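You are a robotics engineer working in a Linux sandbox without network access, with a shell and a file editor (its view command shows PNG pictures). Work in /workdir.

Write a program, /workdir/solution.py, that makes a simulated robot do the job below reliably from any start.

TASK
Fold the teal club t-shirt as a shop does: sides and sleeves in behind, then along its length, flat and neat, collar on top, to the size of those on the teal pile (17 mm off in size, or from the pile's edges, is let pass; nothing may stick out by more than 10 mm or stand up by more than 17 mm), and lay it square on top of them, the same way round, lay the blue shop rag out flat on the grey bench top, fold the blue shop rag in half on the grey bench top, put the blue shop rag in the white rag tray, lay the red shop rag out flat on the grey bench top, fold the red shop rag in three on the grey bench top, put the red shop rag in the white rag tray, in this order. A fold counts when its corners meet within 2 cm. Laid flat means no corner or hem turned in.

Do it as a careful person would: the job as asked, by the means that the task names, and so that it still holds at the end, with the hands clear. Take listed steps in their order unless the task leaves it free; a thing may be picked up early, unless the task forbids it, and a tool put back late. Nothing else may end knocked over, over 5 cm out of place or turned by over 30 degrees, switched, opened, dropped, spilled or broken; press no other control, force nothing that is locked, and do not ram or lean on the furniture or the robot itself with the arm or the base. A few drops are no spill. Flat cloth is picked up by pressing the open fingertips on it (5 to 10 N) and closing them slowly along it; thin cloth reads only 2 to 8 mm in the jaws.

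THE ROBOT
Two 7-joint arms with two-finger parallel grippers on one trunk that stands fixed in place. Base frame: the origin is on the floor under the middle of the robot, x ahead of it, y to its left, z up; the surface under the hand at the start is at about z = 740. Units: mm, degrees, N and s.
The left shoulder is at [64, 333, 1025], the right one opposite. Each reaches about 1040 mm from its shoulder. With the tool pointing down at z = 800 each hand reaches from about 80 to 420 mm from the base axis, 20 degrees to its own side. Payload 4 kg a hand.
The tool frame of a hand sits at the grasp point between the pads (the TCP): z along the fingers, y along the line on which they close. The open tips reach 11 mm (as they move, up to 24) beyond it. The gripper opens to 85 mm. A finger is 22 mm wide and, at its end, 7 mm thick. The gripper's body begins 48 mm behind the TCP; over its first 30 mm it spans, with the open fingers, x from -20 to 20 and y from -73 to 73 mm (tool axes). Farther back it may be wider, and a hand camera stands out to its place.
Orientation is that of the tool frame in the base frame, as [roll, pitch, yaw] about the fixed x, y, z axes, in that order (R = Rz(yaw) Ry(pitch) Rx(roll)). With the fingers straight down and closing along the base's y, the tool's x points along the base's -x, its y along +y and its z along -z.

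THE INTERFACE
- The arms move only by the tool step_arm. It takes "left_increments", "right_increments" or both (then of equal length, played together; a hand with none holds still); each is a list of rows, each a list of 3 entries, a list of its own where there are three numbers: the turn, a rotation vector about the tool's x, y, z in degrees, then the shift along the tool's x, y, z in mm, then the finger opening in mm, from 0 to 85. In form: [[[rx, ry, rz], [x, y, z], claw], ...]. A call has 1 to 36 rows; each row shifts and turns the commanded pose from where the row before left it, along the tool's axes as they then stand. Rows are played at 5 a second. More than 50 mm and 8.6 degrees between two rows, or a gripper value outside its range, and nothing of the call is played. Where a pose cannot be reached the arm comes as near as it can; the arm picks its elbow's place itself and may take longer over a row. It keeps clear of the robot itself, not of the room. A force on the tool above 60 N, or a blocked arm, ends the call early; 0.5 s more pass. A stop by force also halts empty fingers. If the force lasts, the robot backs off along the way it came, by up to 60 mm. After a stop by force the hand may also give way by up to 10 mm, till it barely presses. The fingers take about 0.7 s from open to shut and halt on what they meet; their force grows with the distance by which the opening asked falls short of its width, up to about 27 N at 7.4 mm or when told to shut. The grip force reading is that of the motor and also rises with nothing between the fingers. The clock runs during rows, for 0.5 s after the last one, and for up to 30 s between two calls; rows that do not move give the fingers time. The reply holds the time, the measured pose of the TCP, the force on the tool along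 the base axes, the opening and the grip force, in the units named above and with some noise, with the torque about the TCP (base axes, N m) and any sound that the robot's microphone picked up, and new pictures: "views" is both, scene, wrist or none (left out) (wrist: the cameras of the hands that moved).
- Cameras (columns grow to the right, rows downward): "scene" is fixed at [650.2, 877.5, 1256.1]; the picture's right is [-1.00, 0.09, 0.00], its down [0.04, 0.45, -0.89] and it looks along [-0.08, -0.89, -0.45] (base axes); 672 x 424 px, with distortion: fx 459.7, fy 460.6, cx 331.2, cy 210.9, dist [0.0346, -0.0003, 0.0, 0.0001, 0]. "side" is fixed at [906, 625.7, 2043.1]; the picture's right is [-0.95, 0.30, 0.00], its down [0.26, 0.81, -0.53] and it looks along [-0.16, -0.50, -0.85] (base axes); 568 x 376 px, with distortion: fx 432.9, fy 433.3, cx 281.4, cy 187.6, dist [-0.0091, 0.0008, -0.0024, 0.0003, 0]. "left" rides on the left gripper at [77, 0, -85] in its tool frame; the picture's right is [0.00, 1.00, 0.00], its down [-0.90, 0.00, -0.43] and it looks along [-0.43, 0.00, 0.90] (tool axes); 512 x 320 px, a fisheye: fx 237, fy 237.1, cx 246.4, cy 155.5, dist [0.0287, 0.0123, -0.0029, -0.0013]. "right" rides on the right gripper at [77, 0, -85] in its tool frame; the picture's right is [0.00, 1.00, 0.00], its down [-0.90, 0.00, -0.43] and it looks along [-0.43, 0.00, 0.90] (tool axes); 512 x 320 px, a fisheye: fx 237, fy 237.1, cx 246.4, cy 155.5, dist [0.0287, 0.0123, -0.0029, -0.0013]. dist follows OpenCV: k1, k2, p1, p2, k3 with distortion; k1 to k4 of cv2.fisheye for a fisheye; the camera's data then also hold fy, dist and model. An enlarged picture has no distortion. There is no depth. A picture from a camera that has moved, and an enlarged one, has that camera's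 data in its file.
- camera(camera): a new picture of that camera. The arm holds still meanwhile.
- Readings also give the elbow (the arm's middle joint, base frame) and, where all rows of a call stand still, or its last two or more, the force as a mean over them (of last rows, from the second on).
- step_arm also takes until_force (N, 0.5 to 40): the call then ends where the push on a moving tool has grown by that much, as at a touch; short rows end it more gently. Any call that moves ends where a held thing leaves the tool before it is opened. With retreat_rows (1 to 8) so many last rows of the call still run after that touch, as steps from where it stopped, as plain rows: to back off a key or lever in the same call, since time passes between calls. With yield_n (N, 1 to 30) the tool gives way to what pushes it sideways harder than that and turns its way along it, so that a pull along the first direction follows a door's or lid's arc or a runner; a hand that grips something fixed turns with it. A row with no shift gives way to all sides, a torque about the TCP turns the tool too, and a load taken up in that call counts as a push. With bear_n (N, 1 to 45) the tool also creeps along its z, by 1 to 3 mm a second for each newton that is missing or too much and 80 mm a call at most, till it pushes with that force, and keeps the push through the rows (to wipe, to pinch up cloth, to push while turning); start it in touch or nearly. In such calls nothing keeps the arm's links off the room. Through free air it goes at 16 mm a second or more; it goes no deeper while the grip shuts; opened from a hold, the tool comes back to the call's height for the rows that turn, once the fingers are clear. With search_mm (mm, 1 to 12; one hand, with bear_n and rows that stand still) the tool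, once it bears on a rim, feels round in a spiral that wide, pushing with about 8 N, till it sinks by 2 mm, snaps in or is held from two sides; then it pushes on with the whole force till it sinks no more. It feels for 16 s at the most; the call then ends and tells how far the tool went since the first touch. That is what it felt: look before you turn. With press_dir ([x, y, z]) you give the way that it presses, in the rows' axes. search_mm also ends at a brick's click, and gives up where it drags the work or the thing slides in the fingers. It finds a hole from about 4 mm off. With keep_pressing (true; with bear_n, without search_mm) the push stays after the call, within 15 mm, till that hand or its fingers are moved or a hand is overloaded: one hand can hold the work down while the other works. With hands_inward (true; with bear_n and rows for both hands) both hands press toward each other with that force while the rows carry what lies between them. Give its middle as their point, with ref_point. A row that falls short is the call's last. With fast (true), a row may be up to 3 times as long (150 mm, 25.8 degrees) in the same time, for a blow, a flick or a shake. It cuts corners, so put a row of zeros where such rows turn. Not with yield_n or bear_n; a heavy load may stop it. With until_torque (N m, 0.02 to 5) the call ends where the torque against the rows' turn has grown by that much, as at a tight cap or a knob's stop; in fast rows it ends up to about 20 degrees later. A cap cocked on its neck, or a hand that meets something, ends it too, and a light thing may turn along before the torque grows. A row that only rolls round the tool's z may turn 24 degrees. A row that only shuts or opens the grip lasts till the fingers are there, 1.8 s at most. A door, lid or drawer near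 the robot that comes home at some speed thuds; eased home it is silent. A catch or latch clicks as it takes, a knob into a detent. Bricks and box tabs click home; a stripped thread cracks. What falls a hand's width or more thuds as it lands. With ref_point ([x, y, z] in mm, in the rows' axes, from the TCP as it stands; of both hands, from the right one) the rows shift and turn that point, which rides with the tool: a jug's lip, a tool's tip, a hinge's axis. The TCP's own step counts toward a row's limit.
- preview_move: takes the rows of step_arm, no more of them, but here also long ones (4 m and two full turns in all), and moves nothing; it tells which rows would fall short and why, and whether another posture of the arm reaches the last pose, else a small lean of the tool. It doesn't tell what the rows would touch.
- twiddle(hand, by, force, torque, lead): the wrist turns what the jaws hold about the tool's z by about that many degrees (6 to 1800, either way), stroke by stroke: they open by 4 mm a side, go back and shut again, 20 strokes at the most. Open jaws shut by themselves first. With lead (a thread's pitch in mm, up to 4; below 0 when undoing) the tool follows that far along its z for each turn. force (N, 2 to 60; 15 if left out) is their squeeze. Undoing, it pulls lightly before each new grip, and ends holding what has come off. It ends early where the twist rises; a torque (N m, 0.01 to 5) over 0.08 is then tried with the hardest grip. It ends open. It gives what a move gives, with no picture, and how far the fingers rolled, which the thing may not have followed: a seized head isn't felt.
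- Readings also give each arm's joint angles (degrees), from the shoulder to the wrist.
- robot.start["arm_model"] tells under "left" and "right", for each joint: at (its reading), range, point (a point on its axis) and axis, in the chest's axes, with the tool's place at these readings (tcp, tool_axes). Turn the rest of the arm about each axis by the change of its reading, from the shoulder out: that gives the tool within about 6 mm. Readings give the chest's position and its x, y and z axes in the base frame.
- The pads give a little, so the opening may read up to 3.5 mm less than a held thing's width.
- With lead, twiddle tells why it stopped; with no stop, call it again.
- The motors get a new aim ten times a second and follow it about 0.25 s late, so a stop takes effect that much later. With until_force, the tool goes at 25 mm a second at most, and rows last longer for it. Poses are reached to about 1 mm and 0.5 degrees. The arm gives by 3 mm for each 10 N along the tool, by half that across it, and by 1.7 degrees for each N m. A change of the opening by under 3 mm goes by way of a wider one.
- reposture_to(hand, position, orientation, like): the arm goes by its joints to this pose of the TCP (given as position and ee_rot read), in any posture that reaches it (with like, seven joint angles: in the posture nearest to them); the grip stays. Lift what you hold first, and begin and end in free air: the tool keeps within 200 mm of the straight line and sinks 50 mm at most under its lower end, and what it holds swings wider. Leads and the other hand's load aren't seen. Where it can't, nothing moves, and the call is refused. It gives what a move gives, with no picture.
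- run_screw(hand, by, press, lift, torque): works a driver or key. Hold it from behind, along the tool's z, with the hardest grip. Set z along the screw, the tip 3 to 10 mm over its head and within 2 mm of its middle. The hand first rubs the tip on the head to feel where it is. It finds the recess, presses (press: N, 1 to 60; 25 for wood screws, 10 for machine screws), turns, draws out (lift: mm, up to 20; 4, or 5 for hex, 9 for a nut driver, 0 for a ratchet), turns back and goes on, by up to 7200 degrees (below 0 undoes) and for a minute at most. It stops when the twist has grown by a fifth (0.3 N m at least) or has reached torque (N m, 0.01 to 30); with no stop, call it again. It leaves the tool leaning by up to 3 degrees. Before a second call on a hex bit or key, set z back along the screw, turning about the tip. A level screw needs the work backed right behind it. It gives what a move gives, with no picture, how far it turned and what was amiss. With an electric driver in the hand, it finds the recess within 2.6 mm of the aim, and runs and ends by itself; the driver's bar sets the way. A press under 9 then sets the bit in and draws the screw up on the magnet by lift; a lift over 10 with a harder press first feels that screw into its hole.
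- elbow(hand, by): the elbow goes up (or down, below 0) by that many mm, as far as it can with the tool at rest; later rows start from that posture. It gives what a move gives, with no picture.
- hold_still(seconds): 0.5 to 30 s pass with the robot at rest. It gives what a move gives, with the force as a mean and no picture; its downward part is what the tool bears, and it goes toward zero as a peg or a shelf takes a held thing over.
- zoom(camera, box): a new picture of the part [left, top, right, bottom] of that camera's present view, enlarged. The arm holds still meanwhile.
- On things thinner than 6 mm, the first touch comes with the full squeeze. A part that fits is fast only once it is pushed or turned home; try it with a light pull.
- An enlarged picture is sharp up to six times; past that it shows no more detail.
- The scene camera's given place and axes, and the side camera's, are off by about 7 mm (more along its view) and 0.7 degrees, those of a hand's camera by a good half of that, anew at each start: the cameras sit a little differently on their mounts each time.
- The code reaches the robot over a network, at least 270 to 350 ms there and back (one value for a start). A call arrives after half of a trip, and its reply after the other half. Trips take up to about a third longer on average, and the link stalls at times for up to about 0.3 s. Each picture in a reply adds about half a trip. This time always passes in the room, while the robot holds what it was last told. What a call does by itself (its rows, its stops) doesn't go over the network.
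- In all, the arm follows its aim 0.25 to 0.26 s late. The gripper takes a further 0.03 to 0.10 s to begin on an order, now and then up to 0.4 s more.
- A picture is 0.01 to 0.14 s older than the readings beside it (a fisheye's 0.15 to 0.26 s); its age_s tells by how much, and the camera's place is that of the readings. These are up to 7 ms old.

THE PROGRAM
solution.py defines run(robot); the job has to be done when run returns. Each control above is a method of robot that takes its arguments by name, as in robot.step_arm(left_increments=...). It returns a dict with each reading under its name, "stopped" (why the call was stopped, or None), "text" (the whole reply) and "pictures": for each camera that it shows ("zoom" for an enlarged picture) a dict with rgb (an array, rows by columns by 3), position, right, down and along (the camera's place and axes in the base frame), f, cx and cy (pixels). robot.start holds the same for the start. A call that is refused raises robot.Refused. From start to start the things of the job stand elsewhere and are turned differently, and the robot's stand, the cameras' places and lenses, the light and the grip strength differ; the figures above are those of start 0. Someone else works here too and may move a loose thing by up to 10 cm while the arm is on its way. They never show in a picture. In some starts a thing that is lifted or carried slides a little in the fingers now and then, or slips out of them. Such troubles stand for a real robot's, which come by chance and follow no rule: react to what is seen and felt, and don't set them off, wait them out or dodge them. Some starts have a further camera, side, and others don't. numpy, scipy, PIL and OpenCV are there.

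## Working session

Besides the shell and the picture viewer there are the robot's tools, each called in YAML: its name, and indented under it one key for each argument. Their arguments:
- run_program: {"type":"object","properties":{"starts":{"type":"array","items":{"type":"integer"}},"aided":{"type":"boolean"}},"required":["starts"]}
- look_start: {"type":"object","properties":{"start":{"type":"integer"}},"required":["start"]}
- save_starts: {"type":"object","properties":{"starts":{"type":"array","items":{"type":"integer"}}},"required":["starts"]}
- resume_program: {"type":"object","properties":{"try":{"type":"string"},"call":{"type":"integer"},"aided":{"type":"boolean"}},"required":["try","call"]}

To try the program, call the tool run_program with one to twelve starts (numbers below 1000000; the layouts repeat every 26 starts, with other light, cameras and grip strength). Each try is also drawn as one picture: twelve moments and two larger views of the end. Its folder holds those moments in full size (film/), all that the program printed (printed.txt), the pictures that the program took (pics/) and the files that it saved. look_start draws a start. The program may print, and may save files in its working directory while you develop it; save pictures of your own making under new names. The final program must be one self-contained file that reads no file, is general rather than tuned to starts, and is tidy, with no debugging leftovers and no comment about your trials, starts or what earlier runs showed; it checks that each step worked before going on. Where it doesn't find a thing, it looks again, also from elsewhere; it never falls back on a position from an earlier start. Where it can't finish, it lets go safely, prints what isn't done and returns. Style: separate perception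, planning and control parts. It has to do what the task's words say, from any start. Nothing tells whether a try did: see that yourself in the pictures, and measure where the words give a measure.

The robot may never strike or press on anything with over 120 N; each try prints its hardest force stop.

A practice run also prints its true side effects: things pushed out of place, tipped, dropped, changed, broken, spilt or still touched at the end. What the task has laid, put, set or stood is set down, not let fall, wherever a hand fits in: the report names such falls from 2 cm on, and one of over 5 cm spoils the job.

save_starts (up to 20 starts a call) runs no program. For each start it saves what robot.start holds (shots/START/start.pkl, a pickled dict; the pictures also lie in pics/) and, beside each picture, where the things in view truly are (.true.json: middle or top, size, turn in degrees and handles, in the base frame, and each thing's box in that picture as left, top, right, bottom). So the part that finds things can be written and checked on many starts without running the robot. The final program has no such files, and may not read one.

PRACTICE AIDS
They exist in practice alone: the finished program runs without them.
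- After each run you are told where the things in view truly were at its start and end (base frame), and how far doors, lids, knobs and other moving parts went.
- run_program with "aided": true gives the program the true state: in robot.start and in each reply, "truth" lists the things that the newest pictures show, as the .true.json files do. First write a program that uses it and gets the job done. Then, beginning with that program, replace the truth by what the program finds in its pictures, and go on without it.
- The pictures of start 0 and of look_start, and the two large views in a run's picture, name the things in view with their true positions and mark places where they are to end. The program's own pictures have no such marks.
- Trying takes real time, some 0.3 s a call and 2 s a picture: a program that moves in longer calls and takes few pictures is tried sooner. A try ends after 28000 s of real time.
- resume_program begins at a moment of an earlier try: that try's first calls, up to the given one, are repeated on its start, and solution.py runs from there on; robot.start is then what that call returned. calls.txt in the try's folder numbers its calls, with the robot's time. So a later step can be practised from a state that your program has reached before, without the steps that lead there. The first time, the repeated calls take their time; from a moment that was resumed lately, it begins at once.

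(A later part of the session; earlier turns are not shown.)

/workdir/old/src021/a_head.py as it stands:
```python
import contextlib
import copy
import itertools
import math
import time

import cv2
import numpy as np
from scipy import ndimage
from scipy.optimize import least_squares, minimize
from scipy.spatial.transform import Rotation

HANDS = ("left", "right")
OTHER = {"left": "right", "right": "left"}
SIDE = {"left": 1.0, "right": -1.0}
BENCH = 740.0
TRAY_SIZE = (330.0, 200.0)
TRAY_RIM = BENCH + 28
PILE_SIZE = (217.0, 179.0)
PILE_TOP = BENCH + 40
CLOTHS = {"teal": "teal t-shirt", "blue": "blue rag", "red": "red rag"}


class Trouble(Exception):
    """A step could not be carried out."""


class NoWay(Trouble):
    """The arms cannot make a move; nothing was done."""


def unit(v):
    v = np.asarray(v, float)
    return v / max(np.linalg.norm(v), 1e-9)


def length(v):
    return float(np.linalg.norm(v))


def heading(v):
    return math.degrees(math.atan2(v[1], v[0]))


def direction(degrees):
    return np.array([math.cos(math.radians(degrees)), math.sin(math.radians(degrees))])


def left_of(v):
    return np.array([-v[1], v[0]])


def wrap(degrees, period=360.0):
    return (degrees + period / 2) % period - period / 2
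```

```bash
cd /workdir && cat src/k_job.py src/l_rags.py
```

```text
def farthest_tips(shape, place, count=4):
    """The outline's tips that lie farthest from a place, well apart from each other."""
    tips = []
    for point in shape.rim[np.argsort(-np.linalg.norm(shape.rim - place, axis=1))]:
        if len(tips) < count and all(length(point - tip) > 70 for tip in tips):
            tips.append(point)
    return tips


def two_ends(shape):
    first = farthest_tips(shape, shape.centre, 1)[0]
    second = farthest_tips(shape, first, 1)[0]
    return farthest_tips(shape, second, 1)[0], second


def third_tip(shape, a, b):
    """The point of the outline that lies farthest from the line through two others."""
    return shape.rim[np.abs((shape.rim - a) @ left_of(unit(b - a))).argmax()]


def tip_grip(shape, tip, opening=44, **options):
    return Grip.across(tip, shape.outward(tip), opening, opening - 9, play=45, **options)


def top_grips(room, spot):
    """Grips that take the top layer of a cloth, away from its edges."""
    return [Grip(spot, direction(angle), 46, 23, play=45, floor=room.floor_at(spot)) for angle in (0, 90)]


def is_free(shape, lie, point):
    """Whether a point of the pattern's outline shows where it should, clear of the other layer."""
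    return lie.clearance(point) > 12 and abs(shape.inside(lie.at(point))) < 28


def as_planned(place, outward, reach):
    """Stands in for Shape.edge where a move is only thought through."""
    return place


def shoulder(across):
    half = np.array(SHIRT_HALF[3:6], float)
    return np.array([np.interp(abs(across), half[:, 1], half[:, 0]), across])


def side_folds(edge, lie, side, crease, outward):
    """The ways to fold one side of the shirt, with its sleeve, in over the line through crease."""
    grips = [Grip.across(edge(lie.spread((down, side * across)), outward, 50), outward, V['sw'], V['sd'], play=25, slide=V['sslide'], least=V['sleast'])
             for down, across in ((V['cuff'], 231), (V['hemd'], 157))]
    goals = [grip.edge - 2 * ((grip.edge - crease) @ outward + more) * outward for grip, more in zip(grips, (V['bulge'], V['bulge'] + V['taper']))]
    return (Move(grips, fold_stops(grips, goals, BENCH + V['sfloor'], lean), -outward, V['swipe'], opening=V['sopen'], rise=V['srise']) for lean in (V['slean'], 12))


def hem_folds(edge, strip):
    """The ways to fold the hem of the strip, whose axis points to the collar, up toward the collar."""
    crease = strip.at(strip.size[0] / 2 - V['L'], 0)
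    grips = [Grip.across(edge(strip.at(-strip.size[0] / 2, across), -strip.axis, 30), -strip.axis, V['mw'], V['md'], play=25, slide=V['mslide'])
             for across in (V['hemw'], -V['hemw'])]
    goals = [grip.edge + 2 * ((crease - grip.edge) @ strip.axis - V['hbulge']) * strip.axis for grip in grips]
    return (Move(grips, fold_stops(grips, goals, BENCH + V['hfloor'], lean), strip.axis, V['mwipe']) for lean in (30, 12, 0))


def fold_grips(edge, packet):
    """Grips on the fold that the packet's axis points to."""
    return [Grip.across(edge(packet.at(packet.size[0] / 2, across), packet.axis, 25), packet.axis, V['pw'], V['pd'], play=20, slide=V['pslide'], dip=V['pdip'])
            for across in (V['ps'], -V['ps'])]


def pile_transfers(edge, packet, pile):
    """The ways to lift the packet by its fold and lay it on the pile, turned over."""
    grips, goal = fold_grips(edge, packet), Box(pile.at(V['pback'], 0), -pile.axis, packet.size)
    for lean in sorted({V['tlean'], V['tlean'] / 2, 0}, reverse=True):
        yield Move(grips, transfer_stops(grips, packet, goal, PILE_TOP + V['pfloor'], True, lean), goal.axis, V['pwipe'], result=goal, opening=30)


class ShirtWork:
    """Lays the shirt flat, face down; folds it; and turns it over onto the pile."""

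    HOME = np.array([520.0, 20.0])
    DETOUR = 500.0

    def __init__(self, worker):
        self.worker, self.eyes, self.room = worker, worker.eyes, worker.room
        self.cloth, self.name = "teal", CLOTHS["teal"]
        self.lies, self.limit = [], math.inf

    def clear_pile(self):
        """Takes any rag that lies on the pile or against it out of the way."""
        for cloth in ("blue", "red"):
            for _ in range(4):
                shape = self.room.cloths.get(cloth)
                if shape and self.room.pile.distance(shape.rim).min() > 45:
                    break
                shape = self.eyes.look(cloth)
                grips = [tip_grip(shape, tip) for tip in farthest_tips(shape, self.room.pile.centre)
                         if self.room.pile.distance(tip) > 45]
                expected = None
                try:
                    expected, _ = self.worker.draw_out(cloth, shape, grips + top_grips(self.room, shape.middle), 330,
                                                       np.array([800.0, self.room.left - 200]), range(0, 360, 30))
                except Trouble as trouble:
                    hook('trouble', trouble)
                    self.worker.fingers.put_down()
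                self.eyes.look(cloth, expected)

    def cost(self, moves):
        """What the first of these moves that the arms allow would cost them; infinite if there is none."""
        return next((holds[0].cost + 60 * rank for rank, holds in enumerate(map(self.worker.holds, moves)) if holds), math.inf)

    def effort(self, lie):
        """What it would cost the arms to fold the shirt from where it lies flat, and to put it away."""
        down, half, total = direction(lie.angle), V['W'] / 2, 0.0
        folds = [side_folds(as_planned, lie, side, lie.at((0, side * half)), side * left_of(down)) for side in (1, -1)]
        for moves in folds + [hem_folds(as_planned, Box(lie.at((SHIRT_LENGTH / 2, 0)), -down, (SHIRT_LENGTH, 2 * half)))]:
            total += self.cost(moves)
            if total == math.inf:
                return total
        packet = Box(lie.at((V['L'] / 2, 0)), down, (V['L'], 2 * half))
        return total + min(self.cost(pile_transfers(as_planned, packet, self.room.pile)), self.DETOUR)

    def good_lies(self):
        """The lies of the flat shirt from which all of the folding can be done; the easiest first."""
        def bother(places, bearing):
            middles, hems = (places + direction(bearing) * SHIRT_LENGTH * share for share in (0.5, 1))
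            return (0.3 * np.linalg.norm(middles - self.HOME, axis=1) + np.maximum(hems[:, 0] - 780, 0)
                    + 0.3 * abs(wrap(bearing, 180)) + 0.3 * abs(wrap(bearing - heading(self.room.pile.axis))))

        found = []
        for bearings in (range(-75, 76, 15), range(135, 226, 15)):
            placings = self.room.placings("teal", cover_points((SHIRT - (5, 0)) * (1, 1.06)), bearings, bother)
            for origin, angle, cost in itertools.islice(placings, 12):
                lie = Lie(SHIRT, *origin, angle)
                found.append((cost + self.effort(lie), lie))
                if sum(cost < self.DETOUR for cost, _ in found) >= 5:
                    break
            if sum(cost < self.DETOUR for cost, _ in found) >= 2:
                break
        hook('lies', *['%.0f:%d,%d,%d' % (cost, *lie.origin, lie.angle) for cost, lie in found])
        found.sort(key=lambda entry: entry[0])
        self.limit = found[0][0] + 130
        return [lie for cost, lie in found if cost < self.limit]

    def flatten(self, expected=None, done=()):
        done = list(done)
        self.lies = self.lies or self.good_lies()
        for count in range(V['moves']):
            shape = self.eyes.look("teal", expected)
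            flat, creased = shape.fit(SHIRT)
            lie = creased if creased.score > flat.score + 0.035 else flat
            hook('fit', shape, lie, flat, creased)
            hook('gaps', shape.inside(flat.spread(SHIRT[[2, 5, 6, 9, 10, 13, 14, 17]])))
            if flat.score > V['sflat'] - 0.01 * (count > 10) and not shape.printed:
                if self.effort(flat) < self.limit + 20 * count:
                    return shape, flat
                self.lies.sort(key=lambda good: length(good.origin - flat.origin) < 50 and abs(wrap(good.angle - flat.angle)) < 15)
            try:
                expected, move = self.open(shape, lie, done)
            except Trouble as trouble:
                hook('trouble', trouble)
                self.worker.fingers.put_down()
                expected, move = None, ("slip", None)
            done.append(move)
        raise Trouble("the t-shirt does not come to lie flat")

    def lays(self, shape, lie):
        """The ways to lay the shirt out by its shoulders or by the corners of its hem, as arguments of lay_out."""
        shoulders, hems = [shoulder(V['U']), shoulder(-V['U'])], [SHIRT[9], SHIRT[10]]
        for kind, pair, ahead in (("shoulders", shoulders, -1), ("hem", hems, 1)):
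            if all(is_free(shape, lie, p) for p in pair) and lie.over(pair[0]) == lie.over(pair[1]):
                face_up = shape.printed == (lie.over(pair[0]) == lie.over((150, 0)))
                ways = [lie.way(p, (ahead, (0.45 if ahead < 0 else 1) * np.sign(p[1]))) for p in pair]
                edges = [(shape.edge if ahead < 0 else shape.tip)(lie.at(p), way, 35) for p, way in zip(pair, ways)]
                line, bearing = pair[0][0] - 20 * ahead, 90 - 90 * ahead
                yield kind, dict(grips=[Grip.across(edge, way, V['lw'], V['ld']) for edge, way in zip(edges, ways)],
                                 footprint=(SHIRT * (1, 1.08) - (line, 0)) * ahead, home=self.HOME,
                                 wanted=bearing + (self.lies[0].angle if self.lies else 0),
                                 lead=lie.way(pair[0], (ahead, 0)) * (-1 if face_up else 1), span=2 * pair[0][1] - 20,
                                 targets=[(good.at((line, 0)), good.angle + bearing) for good in self.lies])

    def open(self, shape, lie, done):
        """One move toward having the shirt flat, face down and in a good lie.

        done holds the moves so far: their kind and the place held.
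        """
        worker, kinds = self.worker, [move[0] for move in done]
        misled = shape.area < 100000 and len(kinds) > 1 and set(kinds[-2:]) <= {"shoulders", "hem"}
        lays = list(self.lays(shape, lie)) if lie.score > 0.84 and not misled else []
        lays += [(kind, dict(lay, targets=None)) for kind, lay in lays]
        for kind, lay in sorted(lays, key=lambda entry: kinds[-1:] == [entry[0]]):
            if kinds[-2:] != [kind] * 2:
                with contextlib.suppress(NoWay):
                    hook('kind', kind)
                    return worker.lay_out("teal", shape, **lay), (kind, None)
        ends, drawn = two_ends(shape), kinds[-1:] == ["draw"]
        third = third_tip(shape, *ends)
        if drawn and (length(ends[0] - ends[1]) > 465 or kinds[-2:] == ["draw"] * 2):
            with contextlib.suppress(NoWay):
                hook('kind', 'ends')
                return worker.lay_out("teal", shape, [tip_grip(shape, tip, V['ew']) for tip in ends],
                                      np.array([(0.0, 265), (0, -265), (-300, -150), (-300, 150)]), self.HOME, most=580), ("ends", None)
        if not drawn and shape.area > 60000 and kinds[-2:] != ["third"] * 2:
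            for end in sorted(ends, key=lambda end: -length(end - third)):
                with contextlib.suppress(NoWay):
                    hook('kind', 'third')
                    return worker.lay_out("teal", shape, [tip_grip(shape, tip, V['ew']) for tip in (third, end)],
                                          np.array([(0.0, 230), (0, -230), (-390, -160), (-390, 160)]), self.HOME, most=560), ("third", None)
        tips = farthest_tips(shape, done[-1][1] if drawn else shape.centre)
        if not drawn and shape.area > 60000:
            tips.insert(0, third)
        if not done and V['clear']:
            tips = [corner.tip for corner in shape.corners() if corner.flaw < 20] + tips
        hook('kind', 'draw')
        return self.draw(shape, [tip_grip(shape, tip, V['dw'], least=0.6) for tip in tips] + top_grips(self.room, shape.middle))

    def draw(self, shape, grips):
        expected, place = self.worker.draw_out("teal", shape, grips, 520, self.HOME + (60, 0), (90, 270, 75, 105, 255, 285))
        return expected, ("draw", place)

    def fold(self, shape, lie):
        """Folds the flat shirt; gives its shape and its box, whose axis points away from the collar."""
        worker, out = self.worker, left_of(direction(lie.angle))
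        worker.move("fold the first side", side_folds(shape.edge, lie, 1, lie.at((0, V['W'] / 2 + V['first'])), out))
        shape = self.eyes.look("teal")
        crease = np.array([shape.edge(lie.at((down, V['W'] / 2 - 10)), out, 50) for down in np.linspace(70, 400, 12)])
        hook('crease', (crease - lie.origin) @ out)
        down = rotated(unit(crease[6:10].mean(0) - crease[:4].mean(0)), math.degrees(V['taper'] / 280))
        moved = shape.refit(SHIRT, [*lie.origin, lie.angle, heading(out), V['W'] / 2])
        hook('fit', shape, moved, lie, moved)
        if moved.score > 0.92 and abs(wrap(moved.angle - lie.angle)) < 15:
            hook('moved', (moved.origin - lie.origin) @ out, moved.angle - lie.angle)
            lie = moved
        worker.move("fold the second side", side_folds(shape.edge, lie, -1, crease[:5].mean(0) - left_of(down) * V['W2'], -left_of(down)))
        shape = self.eyes.look("teal", z=BENCH + 6)
        strip = shape.box(-down).reaching(shape.rim)
        hook('box', strip)
        if V['pat1']:
            worker.pat([strip.at(strip.size[0] / 2 - down, across * way) for down, way in ((90, 1), (120, -1), (150, 1))
                        for across in (-45, -15, 15, 45)], BENCH)
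            shape = self.eyes.look("teal", z=BENCH + 6)
            strip = shape.box(strip.axis).reaching(shape.rim)
        worker.move("fold the hem up", hem_folds(shape.edge, strip))
        return self.look_at_packet(Box(strip.at((strip.size[0] - V['L']) / 2, 0), -strip.axis, (V['L'], V['W'])))

    def turns(self, shape, packet):
        """Moves that put the packet down elsewhere on the bench; first those to where it can go on the pile from."""
        grips, pile = fold_grips(shape.edge, packet), self.room.pile

        def bother(places, bearing):
            return (0.4 * np.linalg.norm(places - self.HOME, axis=1) + abs(wrap(bearing - heading(pile.axis)))
                    + 3 * max(abs(wrap(bearing - heading(packet.axis))) - 90, 0))

        footprint = cover_points(Box((0, 0), (1, 0), packet.size + 60).outline())
        goals = [Box(place, direction(bearing), packet.size) for place, bearing, _ in
                 itertools.islice(self.room.placings("teal", footprint, range(0, 360, 15), bother), 8)]
        handy = (goal for goal in goals if self.cost(pile_transfers(as_planned, goal, pile)) < math.inf)
        for goal in itertools.chain(handy, goals):
            yield Move(grips, transfer_stops(grips, packet, goal, BENCH + 4), goal.axis, 20, result=goal, opening=30)

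    def put_away(self, shape, packet):
        pile = self.eyes.pile()
        for _ in range(3):
            if self.cost(pile_transfers(shape.edge, packet, pile)) < math.inf:
                break
            goal = self.worker.move("turn the t-shirt", self.turns(shape, packet))
            shape, packet = self.look_at_packet(goal)
        self.worker.move("put the t-shirt on the pile", pile_transfers(shape.edge, packet, pile))
        return self.look_at_pile()

    def look_at_pile(self):
        pile = self.room.pile
        shape = self.eyes.look("teal", pile.outline(10), z=PILE_TOP + 12, with_pile=True)
        local = pile.local(shape.rim)
        hook('box', Box(pile.at(*(local.max(0) + local.min(0)) / 2), pile.axis, np.ptp(local, axis=0)), local.min(0), local.max(0), pile.centre, heading(pile.axis))
        return shape

    def look_at_packet(self, expected):
        """The packet's shape and its box, whose axis points to its fold."""
        shape = self.eyes.look("teal", expected.outline(), z=BENCH + 10)
        box = shape.box(-expected.axis).reaching(shape.rim)
        hook('box', box)
        return shape, Box(box.centre, -box.axis, box.size)


def showing_hems(shape):
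    """The pairs of square corners that are the two ends of one hem; the clearest first."""
    found = []
    for a, b in itertools.combinations(shape.corners(), 2):
        line, span = unit(b.tip - a.tip), length(b.tip - a.tip)
        out = left_of(line) * np.sign(left_of(line) @ a.outward)
        askew = max(abs(wrap(heading(a.outward) - heading(out - line))), abs(wrap(heading(b.outward) - heading(out + line))))
        if RAG_SIDE - 40 < span < RAG_SIDE + 16 and askew < 24 and max(a.flaw, b.flaw) < 24:
            found.append((a.flaw + b.flaw + 0.5 * askew + 0.4 * abs(span - RAG_SIDE) + 0.1 * abs(wrap(heading(out), 180)), a, b, out))
    return [entry[1:] for entry in sorted(found, key=lambda entry: entry[0])]


def corner_grip(shape, corner, out):
    """A grip near a square corner, on the side that faces out."""
    toward = min(corner.ways, key=lambda way: abs(way @ out))
    return Grip.across(shape.edge(corner.tip + V['sc'] * toward, out, 15), out, V['hw'], V['hd'], play=20)


def hem_grip(shape, corner, side, distance):
    """A grip on one of a corner's sides."""
    way = corner.ways[side]
    out = left_of(way) * np.sign(left_of(way) @ corner.outward)
    return Grip.across(shape.edge(corner.tip + distance * way, out, 20), out, V['hw'], V['hd'], play=30)


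def spread_corners(shape):
    """The bluntness, place and direction of each corner of a rag that shows at about its full size, else nothing."""
    if shape.area < 0.92 * RAG_SIDE ** 2:
        return []
    lie = shape.fit(RAG)[0]
    ways = [lie.way(point, point) for point in RAG]
    tips = [shape.tip(lie.at(point), way, 40) for point, way in zip(RAG, ways)]
    hook('flaws', round(lie.score, 3), np.linalg.norm(tips - np.roll(tips, 1, 0), axis=1), [round(float(shape.bluntness(tip)), 2) for tip in tips])
    return [(shape.bluntness(tip), tip, way) for tip, way in zip(tips, ways)] if lie.score > 0.93 else []


def lies_flat(shape, corners, leeway):
    """Whether the rag shows at its full size, with four sharp corners."""
    tips = np.array([tip for _, tip, _ in corners])
    return (shape.area > V['farea'] and np.linalg.norm(tips - np.roll(tips, 1, 0), axis=1).min() > RAG_SIDE - 18
            and max(bluntness for bluntness, _, _ in corners) < V['blunt'] + leeway)


class RagWork:
    """Lays a rag flat, folds it and puts it in the tray."""

    HOME = np.array([530.0, 20.0])
    SPREAD = RAG - (RAG_SIDE / 2 - 20, 0)

    def __init__(self, worker, cloth, layers):
        self.worker, self.eyes, self.room = worker, worker.eyes, worker.room
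        self.cloth, self.layers, self.name = cloth, layers, CLOTHS[cloth]

    def flatten(self, expected=None, done=()):
        done, ironed = list(done), False
        for count in range(V['moves']):
            shape = self.eyes.look(self.cloth, expected)
            hook('corners', shape)
            corners = spread_corners(shape)
            curled = [] if ironed else [corner[1:] for corner in corners if corner[0] > V['iron']]
            ironed = bool(curled)
            if corners and not curled and lies_flat(shape, corners, 0.04 * max(count - 7, 0)):
                hook('flat', True)
                return shape
            try:
                for tip, way in curled:
                    self.worker.iron(tip, way)
                if not curled:
                    expected, move = self.open(shape, done)
                    done.append(move)
            except Trouble as trouble:
                hook('trouble', trouble)
                self.worker.fingers.put_down()
                expected = None
                done.append(("slip", None))
        raise Trouble(f"the {self.name} does not come to lie flat")

    def open(self, shape, done):
        """One move toward having the rag flat; done holds the moves so far: their kind and the place held."""
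        worker, kinds = self.worker, [move[0] for move in done]
        stuck = kinds[-1:] == ["hem"] and shape.area < 45000 or kinds[-3:] == ["hem"] * 3 and shape.area < 66000
        for a, b, out in [] if stuck else showing_hems(shape)[:2]:
            with contextlib.suppress(NoWay):
                hook('kind', 'hem', V['var'])
                return worker.lay_out(self.cloth, shape, [corner_grip(shape, c, out) for c in (a, b)], self.SPREAD, self.HOME, out, unroll=True), ("hem", None)
        sides = [(corner, side) for corner in shape.corners() if corner.flaw < 14 for side in (0, 1)]
        sides.sort(key=lambda entry: 3 * entry[0].flaw - entry[0].runs[entry[1]])
        for corner, side in sides[:3] if shape.area > 45000 and (shape.area > 66000 or kinds[-2:] != ["part"] * 2) else []:
            if corner.runs[side] > 146 + V['sc']:
                far = hem_grip(shape, corner, side, min(corner.runs[side] - 16, 264 - V['sc']))
                with contextlib.suppress(NoWay):
                    hook('kind', 'part', V['var'])
                    return worker.lay_out(self.cloth, shape, [corner_grip(shape, corner, far.outward), far], self.SPREAD, self.HOME, far.outward, unroll=True), ("part", None)
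        for corner, side in sides[:4] if kinds[-1:] != ["slant"] else []:
            tip = farthest_tips(shape, corner.tip, 1)[0]
            if corner.runs[side] > 80 and length(tip - corner.tip) > 300:
                grips = [hem_grip(shape, corner, side, min(corner.runs[side] - 20, V['offd'])), tip_grip(shape, tip)]
                with contextlib.suppress(NoWay):
                    hook('kind', 'slant', corner.runs[side])
                    return worker.lay_out(self.cloth, shape, grips, np.array([(15.0, 170), (15, -170), (-90, -200), (-230, 0), (-90, 200)]), self.HOME), ("slant", None)
        held = done[-1][1] if kinds[-1:] == ["draw"] else None
        tips = farthest_tips(shape, shape.centre if held is None else held)
        if held is None:
            tips = [corner.tip for corner in shape.corners() if corner.flaw < 10 and min(corner.runs) < 180] + tips
        hook('kind', 'draw')
        return self.draw(shape, [tip_grip(shape, tip) for tip in tips] + top_grips(self.room, shape.middle))

    def draw(self, shape, grips):
        expected, place = self.worker.draw_out(self.cloth, shape, grips, 370, self.HOME, (90, 270, 75, 105, 255, 285, 60, 120, 240, 300))
        return expected, ("draw", place)

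    def unfold(self, shape, box):
        """Lays the folded rag out again by its top layer."""
        spots = [box.at(32 - box.size[0] / 2, across) for across in (105, -105)]
        if shape.inside(np.array(spots)).min() > 15:
            grips = [Grip(spot, -box.axis, 40, 30, play=25, floor=self.room.floor_at(spot)) for spot in spots]
            with contextlib.suppress(NoWay):
                hook('kind', 'unfold')
                return self.worker.lay_out(self.cloth, shape, grips, self.SPREAD, self.HOME, unroll=True), ("unfold", None)
        return self.draw(shape, top_grips(self.room, shape.middle))

    def ways_to_fold(self, shape):
        space = self.room.space(self.cloth)
        for hint in V['hints']:
            box = shape.box(hint)
            sides = left_of(box.axis), -left_of(box.axis)
            along = box.size[0] * (0.5 - 1 / self.layers)
            spots = [shape.edge(box.at(along, 0) + side * box.size[1] / 2, side, 25) - V['rin'] * side for side in sides]
            if self.layers == 2:
                grips = [Grip(spot, box.axis, V['rw'], V['rw'] / 2, play=10) for spot in spots]
                stops = halving_stops(grips, -box.axis, RAG_SIDE / 2 - grips[0].spare)
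            else:
                grips = [Grip(spot, box.axis, V['rw'], V['rw'] / 2, play=10, slide=V['zslide']) for spot in spots]
                run = box.size[0] * 2 / 3 - V['zb'] - (1 - V['zslide']) * grips[0].spare
                stops = fold_stops(grips, [spot - run * box.axis for spot in spots], BENCH + V['zf'], V['flean'])
            if space(stops[-1].places - 30 * box.axis).min() > 5:
                yield Move(grips, stops, -box.axis, V['wipe'], result=-box.axis)

    def fold(self, shape):
        """Folds the flat rag; gives its shape and its box, whose axis points to the fold that was held."""
        way = self.worker.move(f"fold the {self.name}", self.ways_to_fold(shape))
        shape = self.eyes.look(self.cloth, z=BENCH + 5)
        box = shape.box(way)
        hook('box', box)
        return shape, box

    def ways_to_tray(self, shape, box, tray):
        how, sign = V['how'], -1 if V['how'] == 'far' else 1
        box = Box(box.centre, sign * box.axis, box.size)
        floor = TRAY_FLOOR + V['rfloor'] * (self.layers == 3)
        for across, back in ((V['cs'], V['back']), (68, V['back']), (V['cs'], V['back'] + 12), (68, V['back'] + 12)):
            for way in sorted((left_of(tray.axis), -left_of(tray.axis)), key=lambda way: -way @ box.axis):
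                goal = Box(tray.centre - back * way, way, box.size)
                result = Box(goal.centre, sign * way, box.size)
                if how == 'ends':
                    outs = left_of(box.axis), -left_of(box.axis)
                    grips = [Grip.across(shape.edge(box.centre + out * box.size[1] / 2, out, 25), out, V['cw'], V['cd'], play=10, dip=V['dip'], slide=1) for out in outs]
                    yield Move(grips, level_stops(grips, box, goal, floor), [left_of(way), -left_of(way)], V['cforth'], result=result, opening=22)
                elif how == 'straddle':
                    grips = [Grip(box.at(0, side * across), box.axis, 85, 0, play=0, least=0.6) for side in (1, -1)]
                    yield Move(grips, level_stops(grips, box, goal, floor), way, 0, result=result, opening=85)
                else:
                    grips = [Grip.across(shape.edge(box.at(box.size[0] / 2, side * across), box.axis, 25), box.axis, V['cw'], V['cd'], play=15,
                                         dip=V['dip'], slide=V['cslide']) for side in (1, -1)]
                    yield Move(grips, transfer_stops(grips, box, goal, floor), way, V['cforth'], V['cunroll'], result, opening=30)

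    def put_away(self, shape, box):
        goal = self.worker.move(f"put the {self.name} in the tray", self.ways_to_tray(shape, box, self.eyes.tray()))
        shape = self.eyes.look(self.cloth, goal.outline(), z=TRAY_FLOOR + 4)
        box = shape.box(goal.axis)
        hook('box', box)
        return shape, box
```

```bash
cd /workdir && cat src/a_head.py src/g_plan.py
```

```text
import contextlib
import copy
import functools
import itertools
import math
import time

import cv2
import numpy as np
from scipy import ndimage
from scipy.optimize import least_squares, minimize
from scipy.spatial.transform import Rotation

HANDS = ("left", "right")
OTHER = {"left": "right", "right": "left"}
SIDE = {"left": 1.0, "right": -1.0}
BENCH = 740.0
TRAY_SIZE = (330.0, 200.0)
TRAY_FLOOR = BENCH + 4
TRAY_RIM = BENCH + 28
PILE_SIZE = (217.0, 179.0)
PILE_TOP = BENCH + 40
CLOTHS = {"teal": "teal t-shirt", "blue": "blue rag", "red": "red rag"}


class Trouble(Exception):
    """A step could not be carried out."""


class NoWay(Trouble):
    """The arms cannot make a move; nothing was done."""


class Untidy(Trouble):
    """A fold did not come out well; it is undone by lifting the cloth at a spot."""

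    def __init__(self, flaw, shape, spot):
        super().__init__(flaw)
        self.shape, self.spot = shape, spot


def unit(v):
    v = np.asarray(v, float)
    return v / max(np.linalg.norm(v), 1e-9)


def length(v):
    return float(np.linalg.norm(v))


def heading(v):
    return math.degrees(math.atan2(v[1], v[0]))


def direction(degrees):
    return np.array([math.cos(math.radians(degrees)), math.sin(math.radians(degrees))])


def left_of(v):
    return np.array([-v[1], v[0]])


def wrap(degrees, period=360.0):
    return (degrees + period / 2) % period - period / 2



# ======================================================================================
# Planning
# ======================================================================================

class Room:
    """What the arms and the cloths have to keep clear of."""

    NEAR, FAR, STAND_TOP = 200.0, 990.0, 900.0

    def __init__(self):
        self.right, self.left = -490.0, 500.0
        self.pile = self.tray = None
        self.cloths = {}

    def arm_gap(self, balls):
        """How far rows of balls keep from the walls, the robot's stand, the bench and what stands on it."""
        x, y, z = np.moveaxis(balls, -1, 0)
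        under = z - BALL_RADII * (np.arange(len(BALL_RADII)) < len(BALL_RADII) - 1)
        gaps = [y - BALL_RADII - self.right - 12, self.FAR - x - BALL_RADII, under[..., :-1] - BENCH - 4,
                np.maximum(x - self.NEAR + 15, z - self.STAND_TOP) - BALL_RADII]
        if self.pile:
            gaps.append(np.maximum(self.pile.distance(balls[..., :2]) - BALL_RADII - 12, under - PILE_TOP - 3))
        if self.tray:
            off_rim = np.abs((np.abs(self.tray.local(balls[..., :2])) - self.tray.size / 2 + 2).max(-1))
            gaps.append(np.maximum(off_rim - BALL_RADII, under - TRAY_RIM - 6))
        return min(gap.min() for gap in gaps)

    def finger_gap(self, spots, floor):
        """How far fingertips at these places keep from the tray's rim and from the sides of the pile."""
        off_rim = np.abs((np.abs(self.tray.local(spots)) - self.tray.size / 2 + 2).max(-1)).min() - 2
        return math.inf if floor >= PILE_TOP else min(off_rim, self.pile.distance(spots).min() - 6)

    def floor_at(self, place):
        """The height of what lies under a place."""
        if self.pile.distance(place) == 0:
            return PILE_TOP
        return TRAY_FLOOR if self.tray.distance(place) == 0 else BENCH

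    def space(self, cloth):
        """A function that tells how far places lie from the bench's edges and from the other things."""
        grid = Grid((100, -760), (1100, 860), 8.0)
        places = grid.places()
        x, y = np.moveaxis(places, -1, 0)
        free = (x > self.NEAR) & (x < self.FAR) & (y > self.right) & (y < self.left)
        for box in (self.pile, self.tray):
            free &= box.distance(places) > 0
        for other, shape in self.cloths.items():
            if other != cloth:
                free &= shape.inside(places) < 0
        field = grid.cell * (ndimage.distance_transform_edt(free) - ndimage.distance_transform_edt(~free))
        return lambda spots: grid.read(field, spots)

    def placings(self, cloth, footprint, bearings, bother):
        """Places, bearings and costs for a footprint (points along and across the bearing); the best first.

        bother(places, bearing) adds what else speaks against them.
        """
        space = self.space(cloth)
        places = Grid((220, -500), (900, 700), 20.0).places().reshape(-1, 2)
        found = []
        for bearing in bearings:
            crowding = np.maximum(28 - space(places[:, None] + rotated(footprint, bearing)), 0)
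            costs = 4 * crowding.max(1) + 8 * crowding.mean(1) + bother(places, bearing)
            found += [(costs[i], bearing, places[i]) for i in np.argsort(costs)[:40]]
        given = []
        for cost, bearing, place in sorted(found, key=lambda entry: entry[0]):
            if not any(abs(wrap(bearing - b)) < 20 and length(place - p) < 50 for b, p in given):
                given.append((bearing, place))
                yield place, bearing, cost


class Grip:
    """Where and how to pinch cloth.

    The fingers come down round spot and close along outward, or up to play degrees off it. The hand
    slides meanwhile, so that one finger may stay put. spare is the cloth beyond the pinch, and least
    is what the jaws should read.
    """

    def __init__(self, spot, outward, opening, spare, play=30, slide=0.0, floor=BENCH, dip=0.0, least=1.85):
        self.spot, self.outward, self.least = np.asarray(spot, float), unit(outward), least
        self.opening, self.spare, self.play, self.floor, self.dip = opening, spare, play, floor, dip
        self.slide = -slide * opening / 2 * self.outward
        self.held = self.spot + self.slide
        self.edge = self.held + self.outward * spare

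    @classmethod
    def across(cls, edge, outward, opening, depth, **options):
        """Rolls an edge up against the outer finger; the inner one comes down so deep within the cloth."""
        grip = cls(edge - unit(outward) * (depth - opening / 2), outward, opening, depth - 4, **options)
        grip.edge = np.asarray(edge, float)
        return grip


class Stop:
    """A moment of a move: where the fingertips are, and by how much the cloth has turned since the pinch."""

    def __init__(self, places, heights, turn=0.0, pace=45.0, lean=(0.0, 0.0)):
        self.places = np.reshape(places, (-1, 2))
        self.heights = np.broadcast_to(heights, len(self.places))
        self.turn, self.pace, self.lean = turn, pace, np.asarray(lean)


class Move:
    """Grips, the stops that they go through, and how they let go.

    At the end the held edges face along ways, and the fingers go on that way by stroke. An edge that
    was turned over is stroked flat; any other is unrolled. result is where the cloth should then lie.
    """

    def __init__(self, grips, stops, ways, stroke, unroll=False, result=None, opening=20.0, rise=1.0):
        self.grips, self.stops, self.stroke, self.unroll, self.result = grips, stops, stroke, unroll, result
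        self.ways = np.broadcast_to(ways, (len(grips), 2))
        self.back = (max(grip.spare for grip in grips) + V['uback']) * unroll
        self.opening, self.rise = self.back + 4 if unroll else opening, rise

    def finger_gap(self, room):
        """How far the fingers keep from the tray and the pile as they let go."""
        first, last = (-self.back, self.stroke + self.opening) if self.unroll else (
            -self.opening / 2, self.stroke + self.opening / 2)
        end = self.stops[-1]
        return min(room.finger_gap(finger_track(place, way, first, last), end.heights[0])
                   for place, way in zip(end.places, self.ways))


def finger_track(place, way, first, last):
    """Points of the patch that fingers cover, from first to last along a way."""
    along, across = np.meshgrid(np.linspace(first - 7, last + 7, 15), (-11, 0, 11))
    return place + along[..., None] * way + across[..., None] * left_of(way)


class Stance:
    """A hand over a grip, turned to a yaw and tilted about the line on which it closes."""

    HOVER = 9.0

    def __init__(self, hand, arm, room, grip, yaw, tilt):
        self.hand, self.arm, self.room, self.grip, self.known = hand, arm, room, grip, {}
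        height = grip.floor + self.HOVER + 11 * abs(math.sin(math.radians(tilt)))
        self.pose = tool_at((*grip.spot, height), yaw, tilt * direction(yaw) - grip.dip * grip.outward, fingertips(grip.opening))

    def posture(self, swivel):
        """The arm's joints and balls, or None if it cannot stand so."""
        if swivel not in self.known:
            joints = self.arm.natural(self.pose, swivel)
            balls = None if joints is None else self.arm.balls(joints)
            self.known[swivel] = (joints, balls) if joints is not None and self.room.arm_gap(balls) > 0 else None
        return self.known[swivel]


class Hold:
    """One hand's way of taking a grip and carrying it through stops; its lean turns with the cloth."""

    def __init__(self, stance, index, stops, lean):
        self.stance, self.index, self.stops, self.lean = stance, index, stops, lean
        self.hand, self.arm, self.grip, self.pinch = stance.hand, stance.arm, stance.grip, stance.pose
        self.traced, self.posture, self.cost = {}, None, 0.0

    def pose(self, stop):
        place, yaw = stop.places[self.index], self.pinch[3] + stop.turn
        lean = rotated(self.lean, stop.turn) + stop.lean
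        pose = self.arm.posed((*place, stop.heights[self.index]), yaw, lean, fingertips())
        return shifted(pose, up=np.abs(tool_axes(pose)[2, :2]) @ (11, 8))

    def way(self):
        return [shifted(self.pinch, self.grip.slide, 12)] + [self.pose(stop) for stop in self.stops]

    def hand_balls(self):
        return np.array([pose[:3] + HAND_BALLS @ tool_axes(pose).T for pose in self.way])

    def balls(self, counts, swivel):
        """The arm's balls along the move, or None if it can't be made."""
        if swivel not in self.traced:
            keys = [self.pinch] + self.way
            poses = [a + (b - a) * k / n for a, b, n in zip(keys, keys[1:], counts) for k in range(1, n + 1)]
            traced = self.arm.trace(self.stance.posture(swivel)[0], poses)
            self.traced[swivel] = traced[1] if traced and self.stance.room.arm_gap(traced[1]) > 0 else None
        return self.traced[swivel]


def hold_choices(hand, arm, room, grips, index, stops):
    """The ways in which a hand may take one of the grips, each with a cost and the elbow's swivel."""
    grip, choices = grips[index], []
    inward = unit(grips[1 - index].held - grip.held) if len(grips) == 2 else np.array([0, -SIDE[hand]])
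    for off in (0, grip.play, -grip.play):
        closing = rotated(grip.outward, off)
        if room.finger_gap(finger_track(grip.spot, closing, -grip.opening / 2, grip.opening / 2), grip.floor) < 7:
            continue
        for yaw, tilt in itertools.product(arm.yaws(grip.spot, heading(closing) - 90), (0, 15, -15, 30, -30, 45, -45)):
            stance = Stance(hand, arm, room, grip, yaw, tilt)
            twist = max(abs(yaw + stop.turn - arm.mid_yaw(stop.places[index])) for stop in stops)
            if twist < 185 and 250 < arm.upright(stance.pose)[4] < arm.upper + arm.fore - 14:
                for lean in (0, 16, 32, 48):
                    hold = Hold(stance, index, stops, lean * inward)
                    cost = 18 * bool(off) + 0.5 * abs(tilt) + 0.5 * lean + 0.25 * max(twist - 90, 0)
                    choices += [(cost + 0.6 * abs(swivel), hold, swivel) for swivel in (0, 45, -45)]
    return sorted(choices, key=lambda choice: choice[0])[:250]


def plan_holds(arms, resting, room, grips, stops, effort=160):
    """The holds with which the hands can take these grips through these stops, or None.

    resting holds the balls of each arm when it is out of the way.
    """
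    tips = [np.array([(*grip.edge, grip.floor) for grip in grips])] * 2
    tips += [np.column_stack([stop.places, stop.heights]) for stop in stops]
    turns = np.abs(np.diff([0, 0] + [stop.turn for stop in stops]))
    counts = [1 + int(max(np.linalg.norm(b - a, axis=1).max() / 70, turn / 20))
              for a, b, turn in zip(tips, tips[1:], turns)]
    teams = []
    for hands in itertools.permutations(HANDS, len(grips)):
        stretch = sum(max(max(length(t[i] - arms[h].shoulder) for t in tips) - 650, 0) for i, h in enumerate(hands))
        crossed = max(max(SIDE[hands[0]] * (t[-1, 1] - t[0, 1]) for t in tips), 0)
        if stretch < 680 and crossed < 130:
            choices = [hold_choices(h, arms[h], room, grips, i, stops) for i, h in enumerate(hands)]
            teams += [(0.1 * stretch + 0.2 * crossed + sum(c[0] for c in team), team) for team in itertools.product(*choices)]

    @functools.cache
    def can_stand(*stances):
        postures = [stance.posture(swivel) for stance, swivel in stances]
        return all(postures) and (len(postures) == 1 or arms_apart(postures[0][1], postures[1][1]) > 0)

    @functools.cache
    def hands_clear(*holds):
        return len(holds) == 1 or arms_apart(holds[0].hand_balls, holds[1].hand_balls) > 0

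    for cost, team in sorted(teams, key=lambda entry: entry[0]):
        holds, balls = [hold for _, hold, _ in team], []
        if (any(hold.traced.get(swivel, True) is None for _, hold, swivel in team)
                or not can_stand(*((hold.stance, swivel) for _, hold, swivel in team)) or not hands_clear(*holds)):
            continue
        for _, hold, swivel in team:
            effort -= 0.01 if swivel in hold.traced else 1
            balls.append(hold.balls(counts, swivel))
            if balls[-1] is None:
                break
        else:
            if arms_apart(balls[0], balls[1] if len(team) == 2 else resting[OTHER[holds[0].hand]]) > 0:
                for _, hold, swivel in team:
                    hold.posture, hold.cost = hold.stance.posture(swivel)[0], cost
                return holds
        if effort < 0:
            break
    return None


def hang_stops(grips, centre, hang, above, turn):
    """Stops that lift held cloth till it hangs free and bring the grips above these places."""
    spots = np.array([grip.held for grip in grips])
    middle, goal = spots.mean(0), above.mean(0)
    start = middle + np.clip(0.6 * (centre - middle), -120, 120)
    start += (np.clip(start, (380, -250), (640, 330)) - start) * 0.6
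    stops = [Stop(spots, grips[0].floor + 45), Stop(spots - middle + start, BENCH + hang + 40)]
    steps = 1 + int(abs(turn) / 40)
    for k in range(1, steps + 1):
        share = k / steps
        apart = rotated(spots - middle, share * turn) * (1 - share) + rotated(above - goal, (share - 1) * turn) * share
        stops.append(Stop(start + (goal - start) * share + apart, BENCH + hang + 40 - 20 * share, share * turn))
    return stops


def lay_stops(ends, bearing, run, turn):
    """Stops that draw hanging cloth out on the bench, toward a bearing, till the grips are at the ends."""
    last = min(70.0, 0.3 * run)
    return [Stop(ends - last * direction(bearing), BENCH + 0.45 * last, turn), Stop(ends, BENCH + 3, turn, pace=25)]


def fold_stops(grips, goals, floor, lean):
    """Stops that turn the held flap over, so that the edge at each grip comes to lie at its goal."""
    held = np.array([grip.edge - grip.outward * grip.spare for grip in grips])
    inward = unit(np.mean(goals, axis=0) - held.mean(0))
    runs = np.array([goal - inward * grip.spare for grip, goal in zip(grips, goals)]) - held
    flaps = np.linalg.norm(runs, axis=1) / 2
    return [Stop(held + along * runs, floor + 3 + up * flaps, pace=25, lean=-share * lean * inward)
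            for along, up, share in V['arc']]


def halving_stops(grips, way, hang):
    """Stops that lift a ridge till both halves of the cloth hang from it, and lay them down, one on the other."""
    held = np.array([grip.held for grip in grips])
    lean = -V['rlean'] * way
    return [Stop(held, BENCH + 0.6 * hang, pace=25), Stop(held, BENCH + hang + 20, pace=25),
            Stop(held + 0.3 * hang * way, BENCH + 0.92 * hang, pace=15),
            Stop(held + (0.8 * hang + 0.7 * V['rdrag']) * way, BENCH + 0.35 * hang, pace=15, lean=lean),
            Stop(held + (hang + V['rdrag']) * way, BENCH + V['rlow'], pace=15, lean=lean)]


def transfer_stops(grips, packet, goal, floor, flip=False, lean=0.0):
    """Stops that lift a folded cloth by the edge that its box's axis points to, and lay it into the box goal.

    That edge ends up where the axis of goal points to; with flip, the other face comes up.
    """
    turn = wrap(heading(goal.axis) - heading(packet.axis) + 180 * flip)
    held = np.array([grip.edge - grip.outward * grip.spare for grip in grips])
    middle = held.mean(0)
    ahead = packet.local(middle)[0]
    hang = ahead + packet.size[0] / 2
    high = max(floor, PILE_TOP) + hang + 40
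    start, end = middle - 0.8 * hang * packet.axis, goal.at(ahead + goal.size[0] / 2 - packet.size[0] / 2, 0)
    above = end - goal.axis * (hang + V['drag3'])
    stops = [Stop(held - back * hang * packet.axis, grips[0].floor + 10 + up * hang, pace=25)
             for back, up in ((0.15, 0.3), (0.5, 0.72), (0.8, 1.05))]
    for share in np.linspace(0, 1, 2 + int(abs(turn) / 30)):
        stops.append(Stop(start + (above - start) * share + rotated(held - middle, share * turn), high, share * turn, pace=25))
    apart = rotated(held - middle, turn)
    lean = -lean * goal.axis
    stops.append(Stop(above + apart, floor + hang + 14, turn, pace=8, lean=lean))
    stops += [Stop(end + apart - goal.axis * (back * hang + drag * V['drag3']), floor + V['tlow'] + up * hang, turn, pace=15, lean=lean)
              for back, drag, up in ((0.85, 1, 0.9), (0.55, 0.6, 0.66), (0.2, 0.2, 0.3), (0, 0, 0))]
    return stops


def level_stops(grips, packet, goal, floor):
    """Stops that carry a folded cloth level, from its box into the box goal."""
    turn = wrap(heading(goal.axis) - heading(packet.axis))
    held = np.array([grip.held for grip in grips]) - packet.centre
    stops = [Stop(packet.centre + (goal.centre - packet.centre) * share + rotated(held, share * turn), TRAY_RIM + 50, share * turn, pace=18)
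             for share in np.linspace(0, 1, 2 + int(abs(turn) / 30))]
    return stops + [Stop(stops[-1].places, floor + 4, turn, pace=12)]


def camera_poses(arms, sample, outline):
    """Hands and poses from which a hand's camera sees most of an outline; the best first."""
    middle = (outline.min(0) + outline.max(0)) / 2
    found = []
    for hand, height, ahead, turn in itertools.product(HANDS, (400, 490, 580), (-70, -20, 30, 80), (0, 90)):
        yaw = 180 - turn * SIDE[hand]
        place = np.clip(middle + ahead * direction(yaw + 180), (330, -380), (760, 640))
        pose = arms[hand].posed((*place, BENCH + height), yaw, -10 * direction(yaw), CAMERA_ON_TOOL)
        seen = sample.from_pose(pose).sees(outline, BENCH).mean()
        found.append((600 * (1 - seen) + 0.12 * height + 0.15 * length(place - middle) + 0.25 * turn
                      + 0.5 * length(pose[4:]) + 0.1 * max(-SIDE[hand] * place[1], -60), hand, pose))
    return [(hand, pose) for _, hand, pose in sorted(found, key=lambda entry: entry[0])]
```

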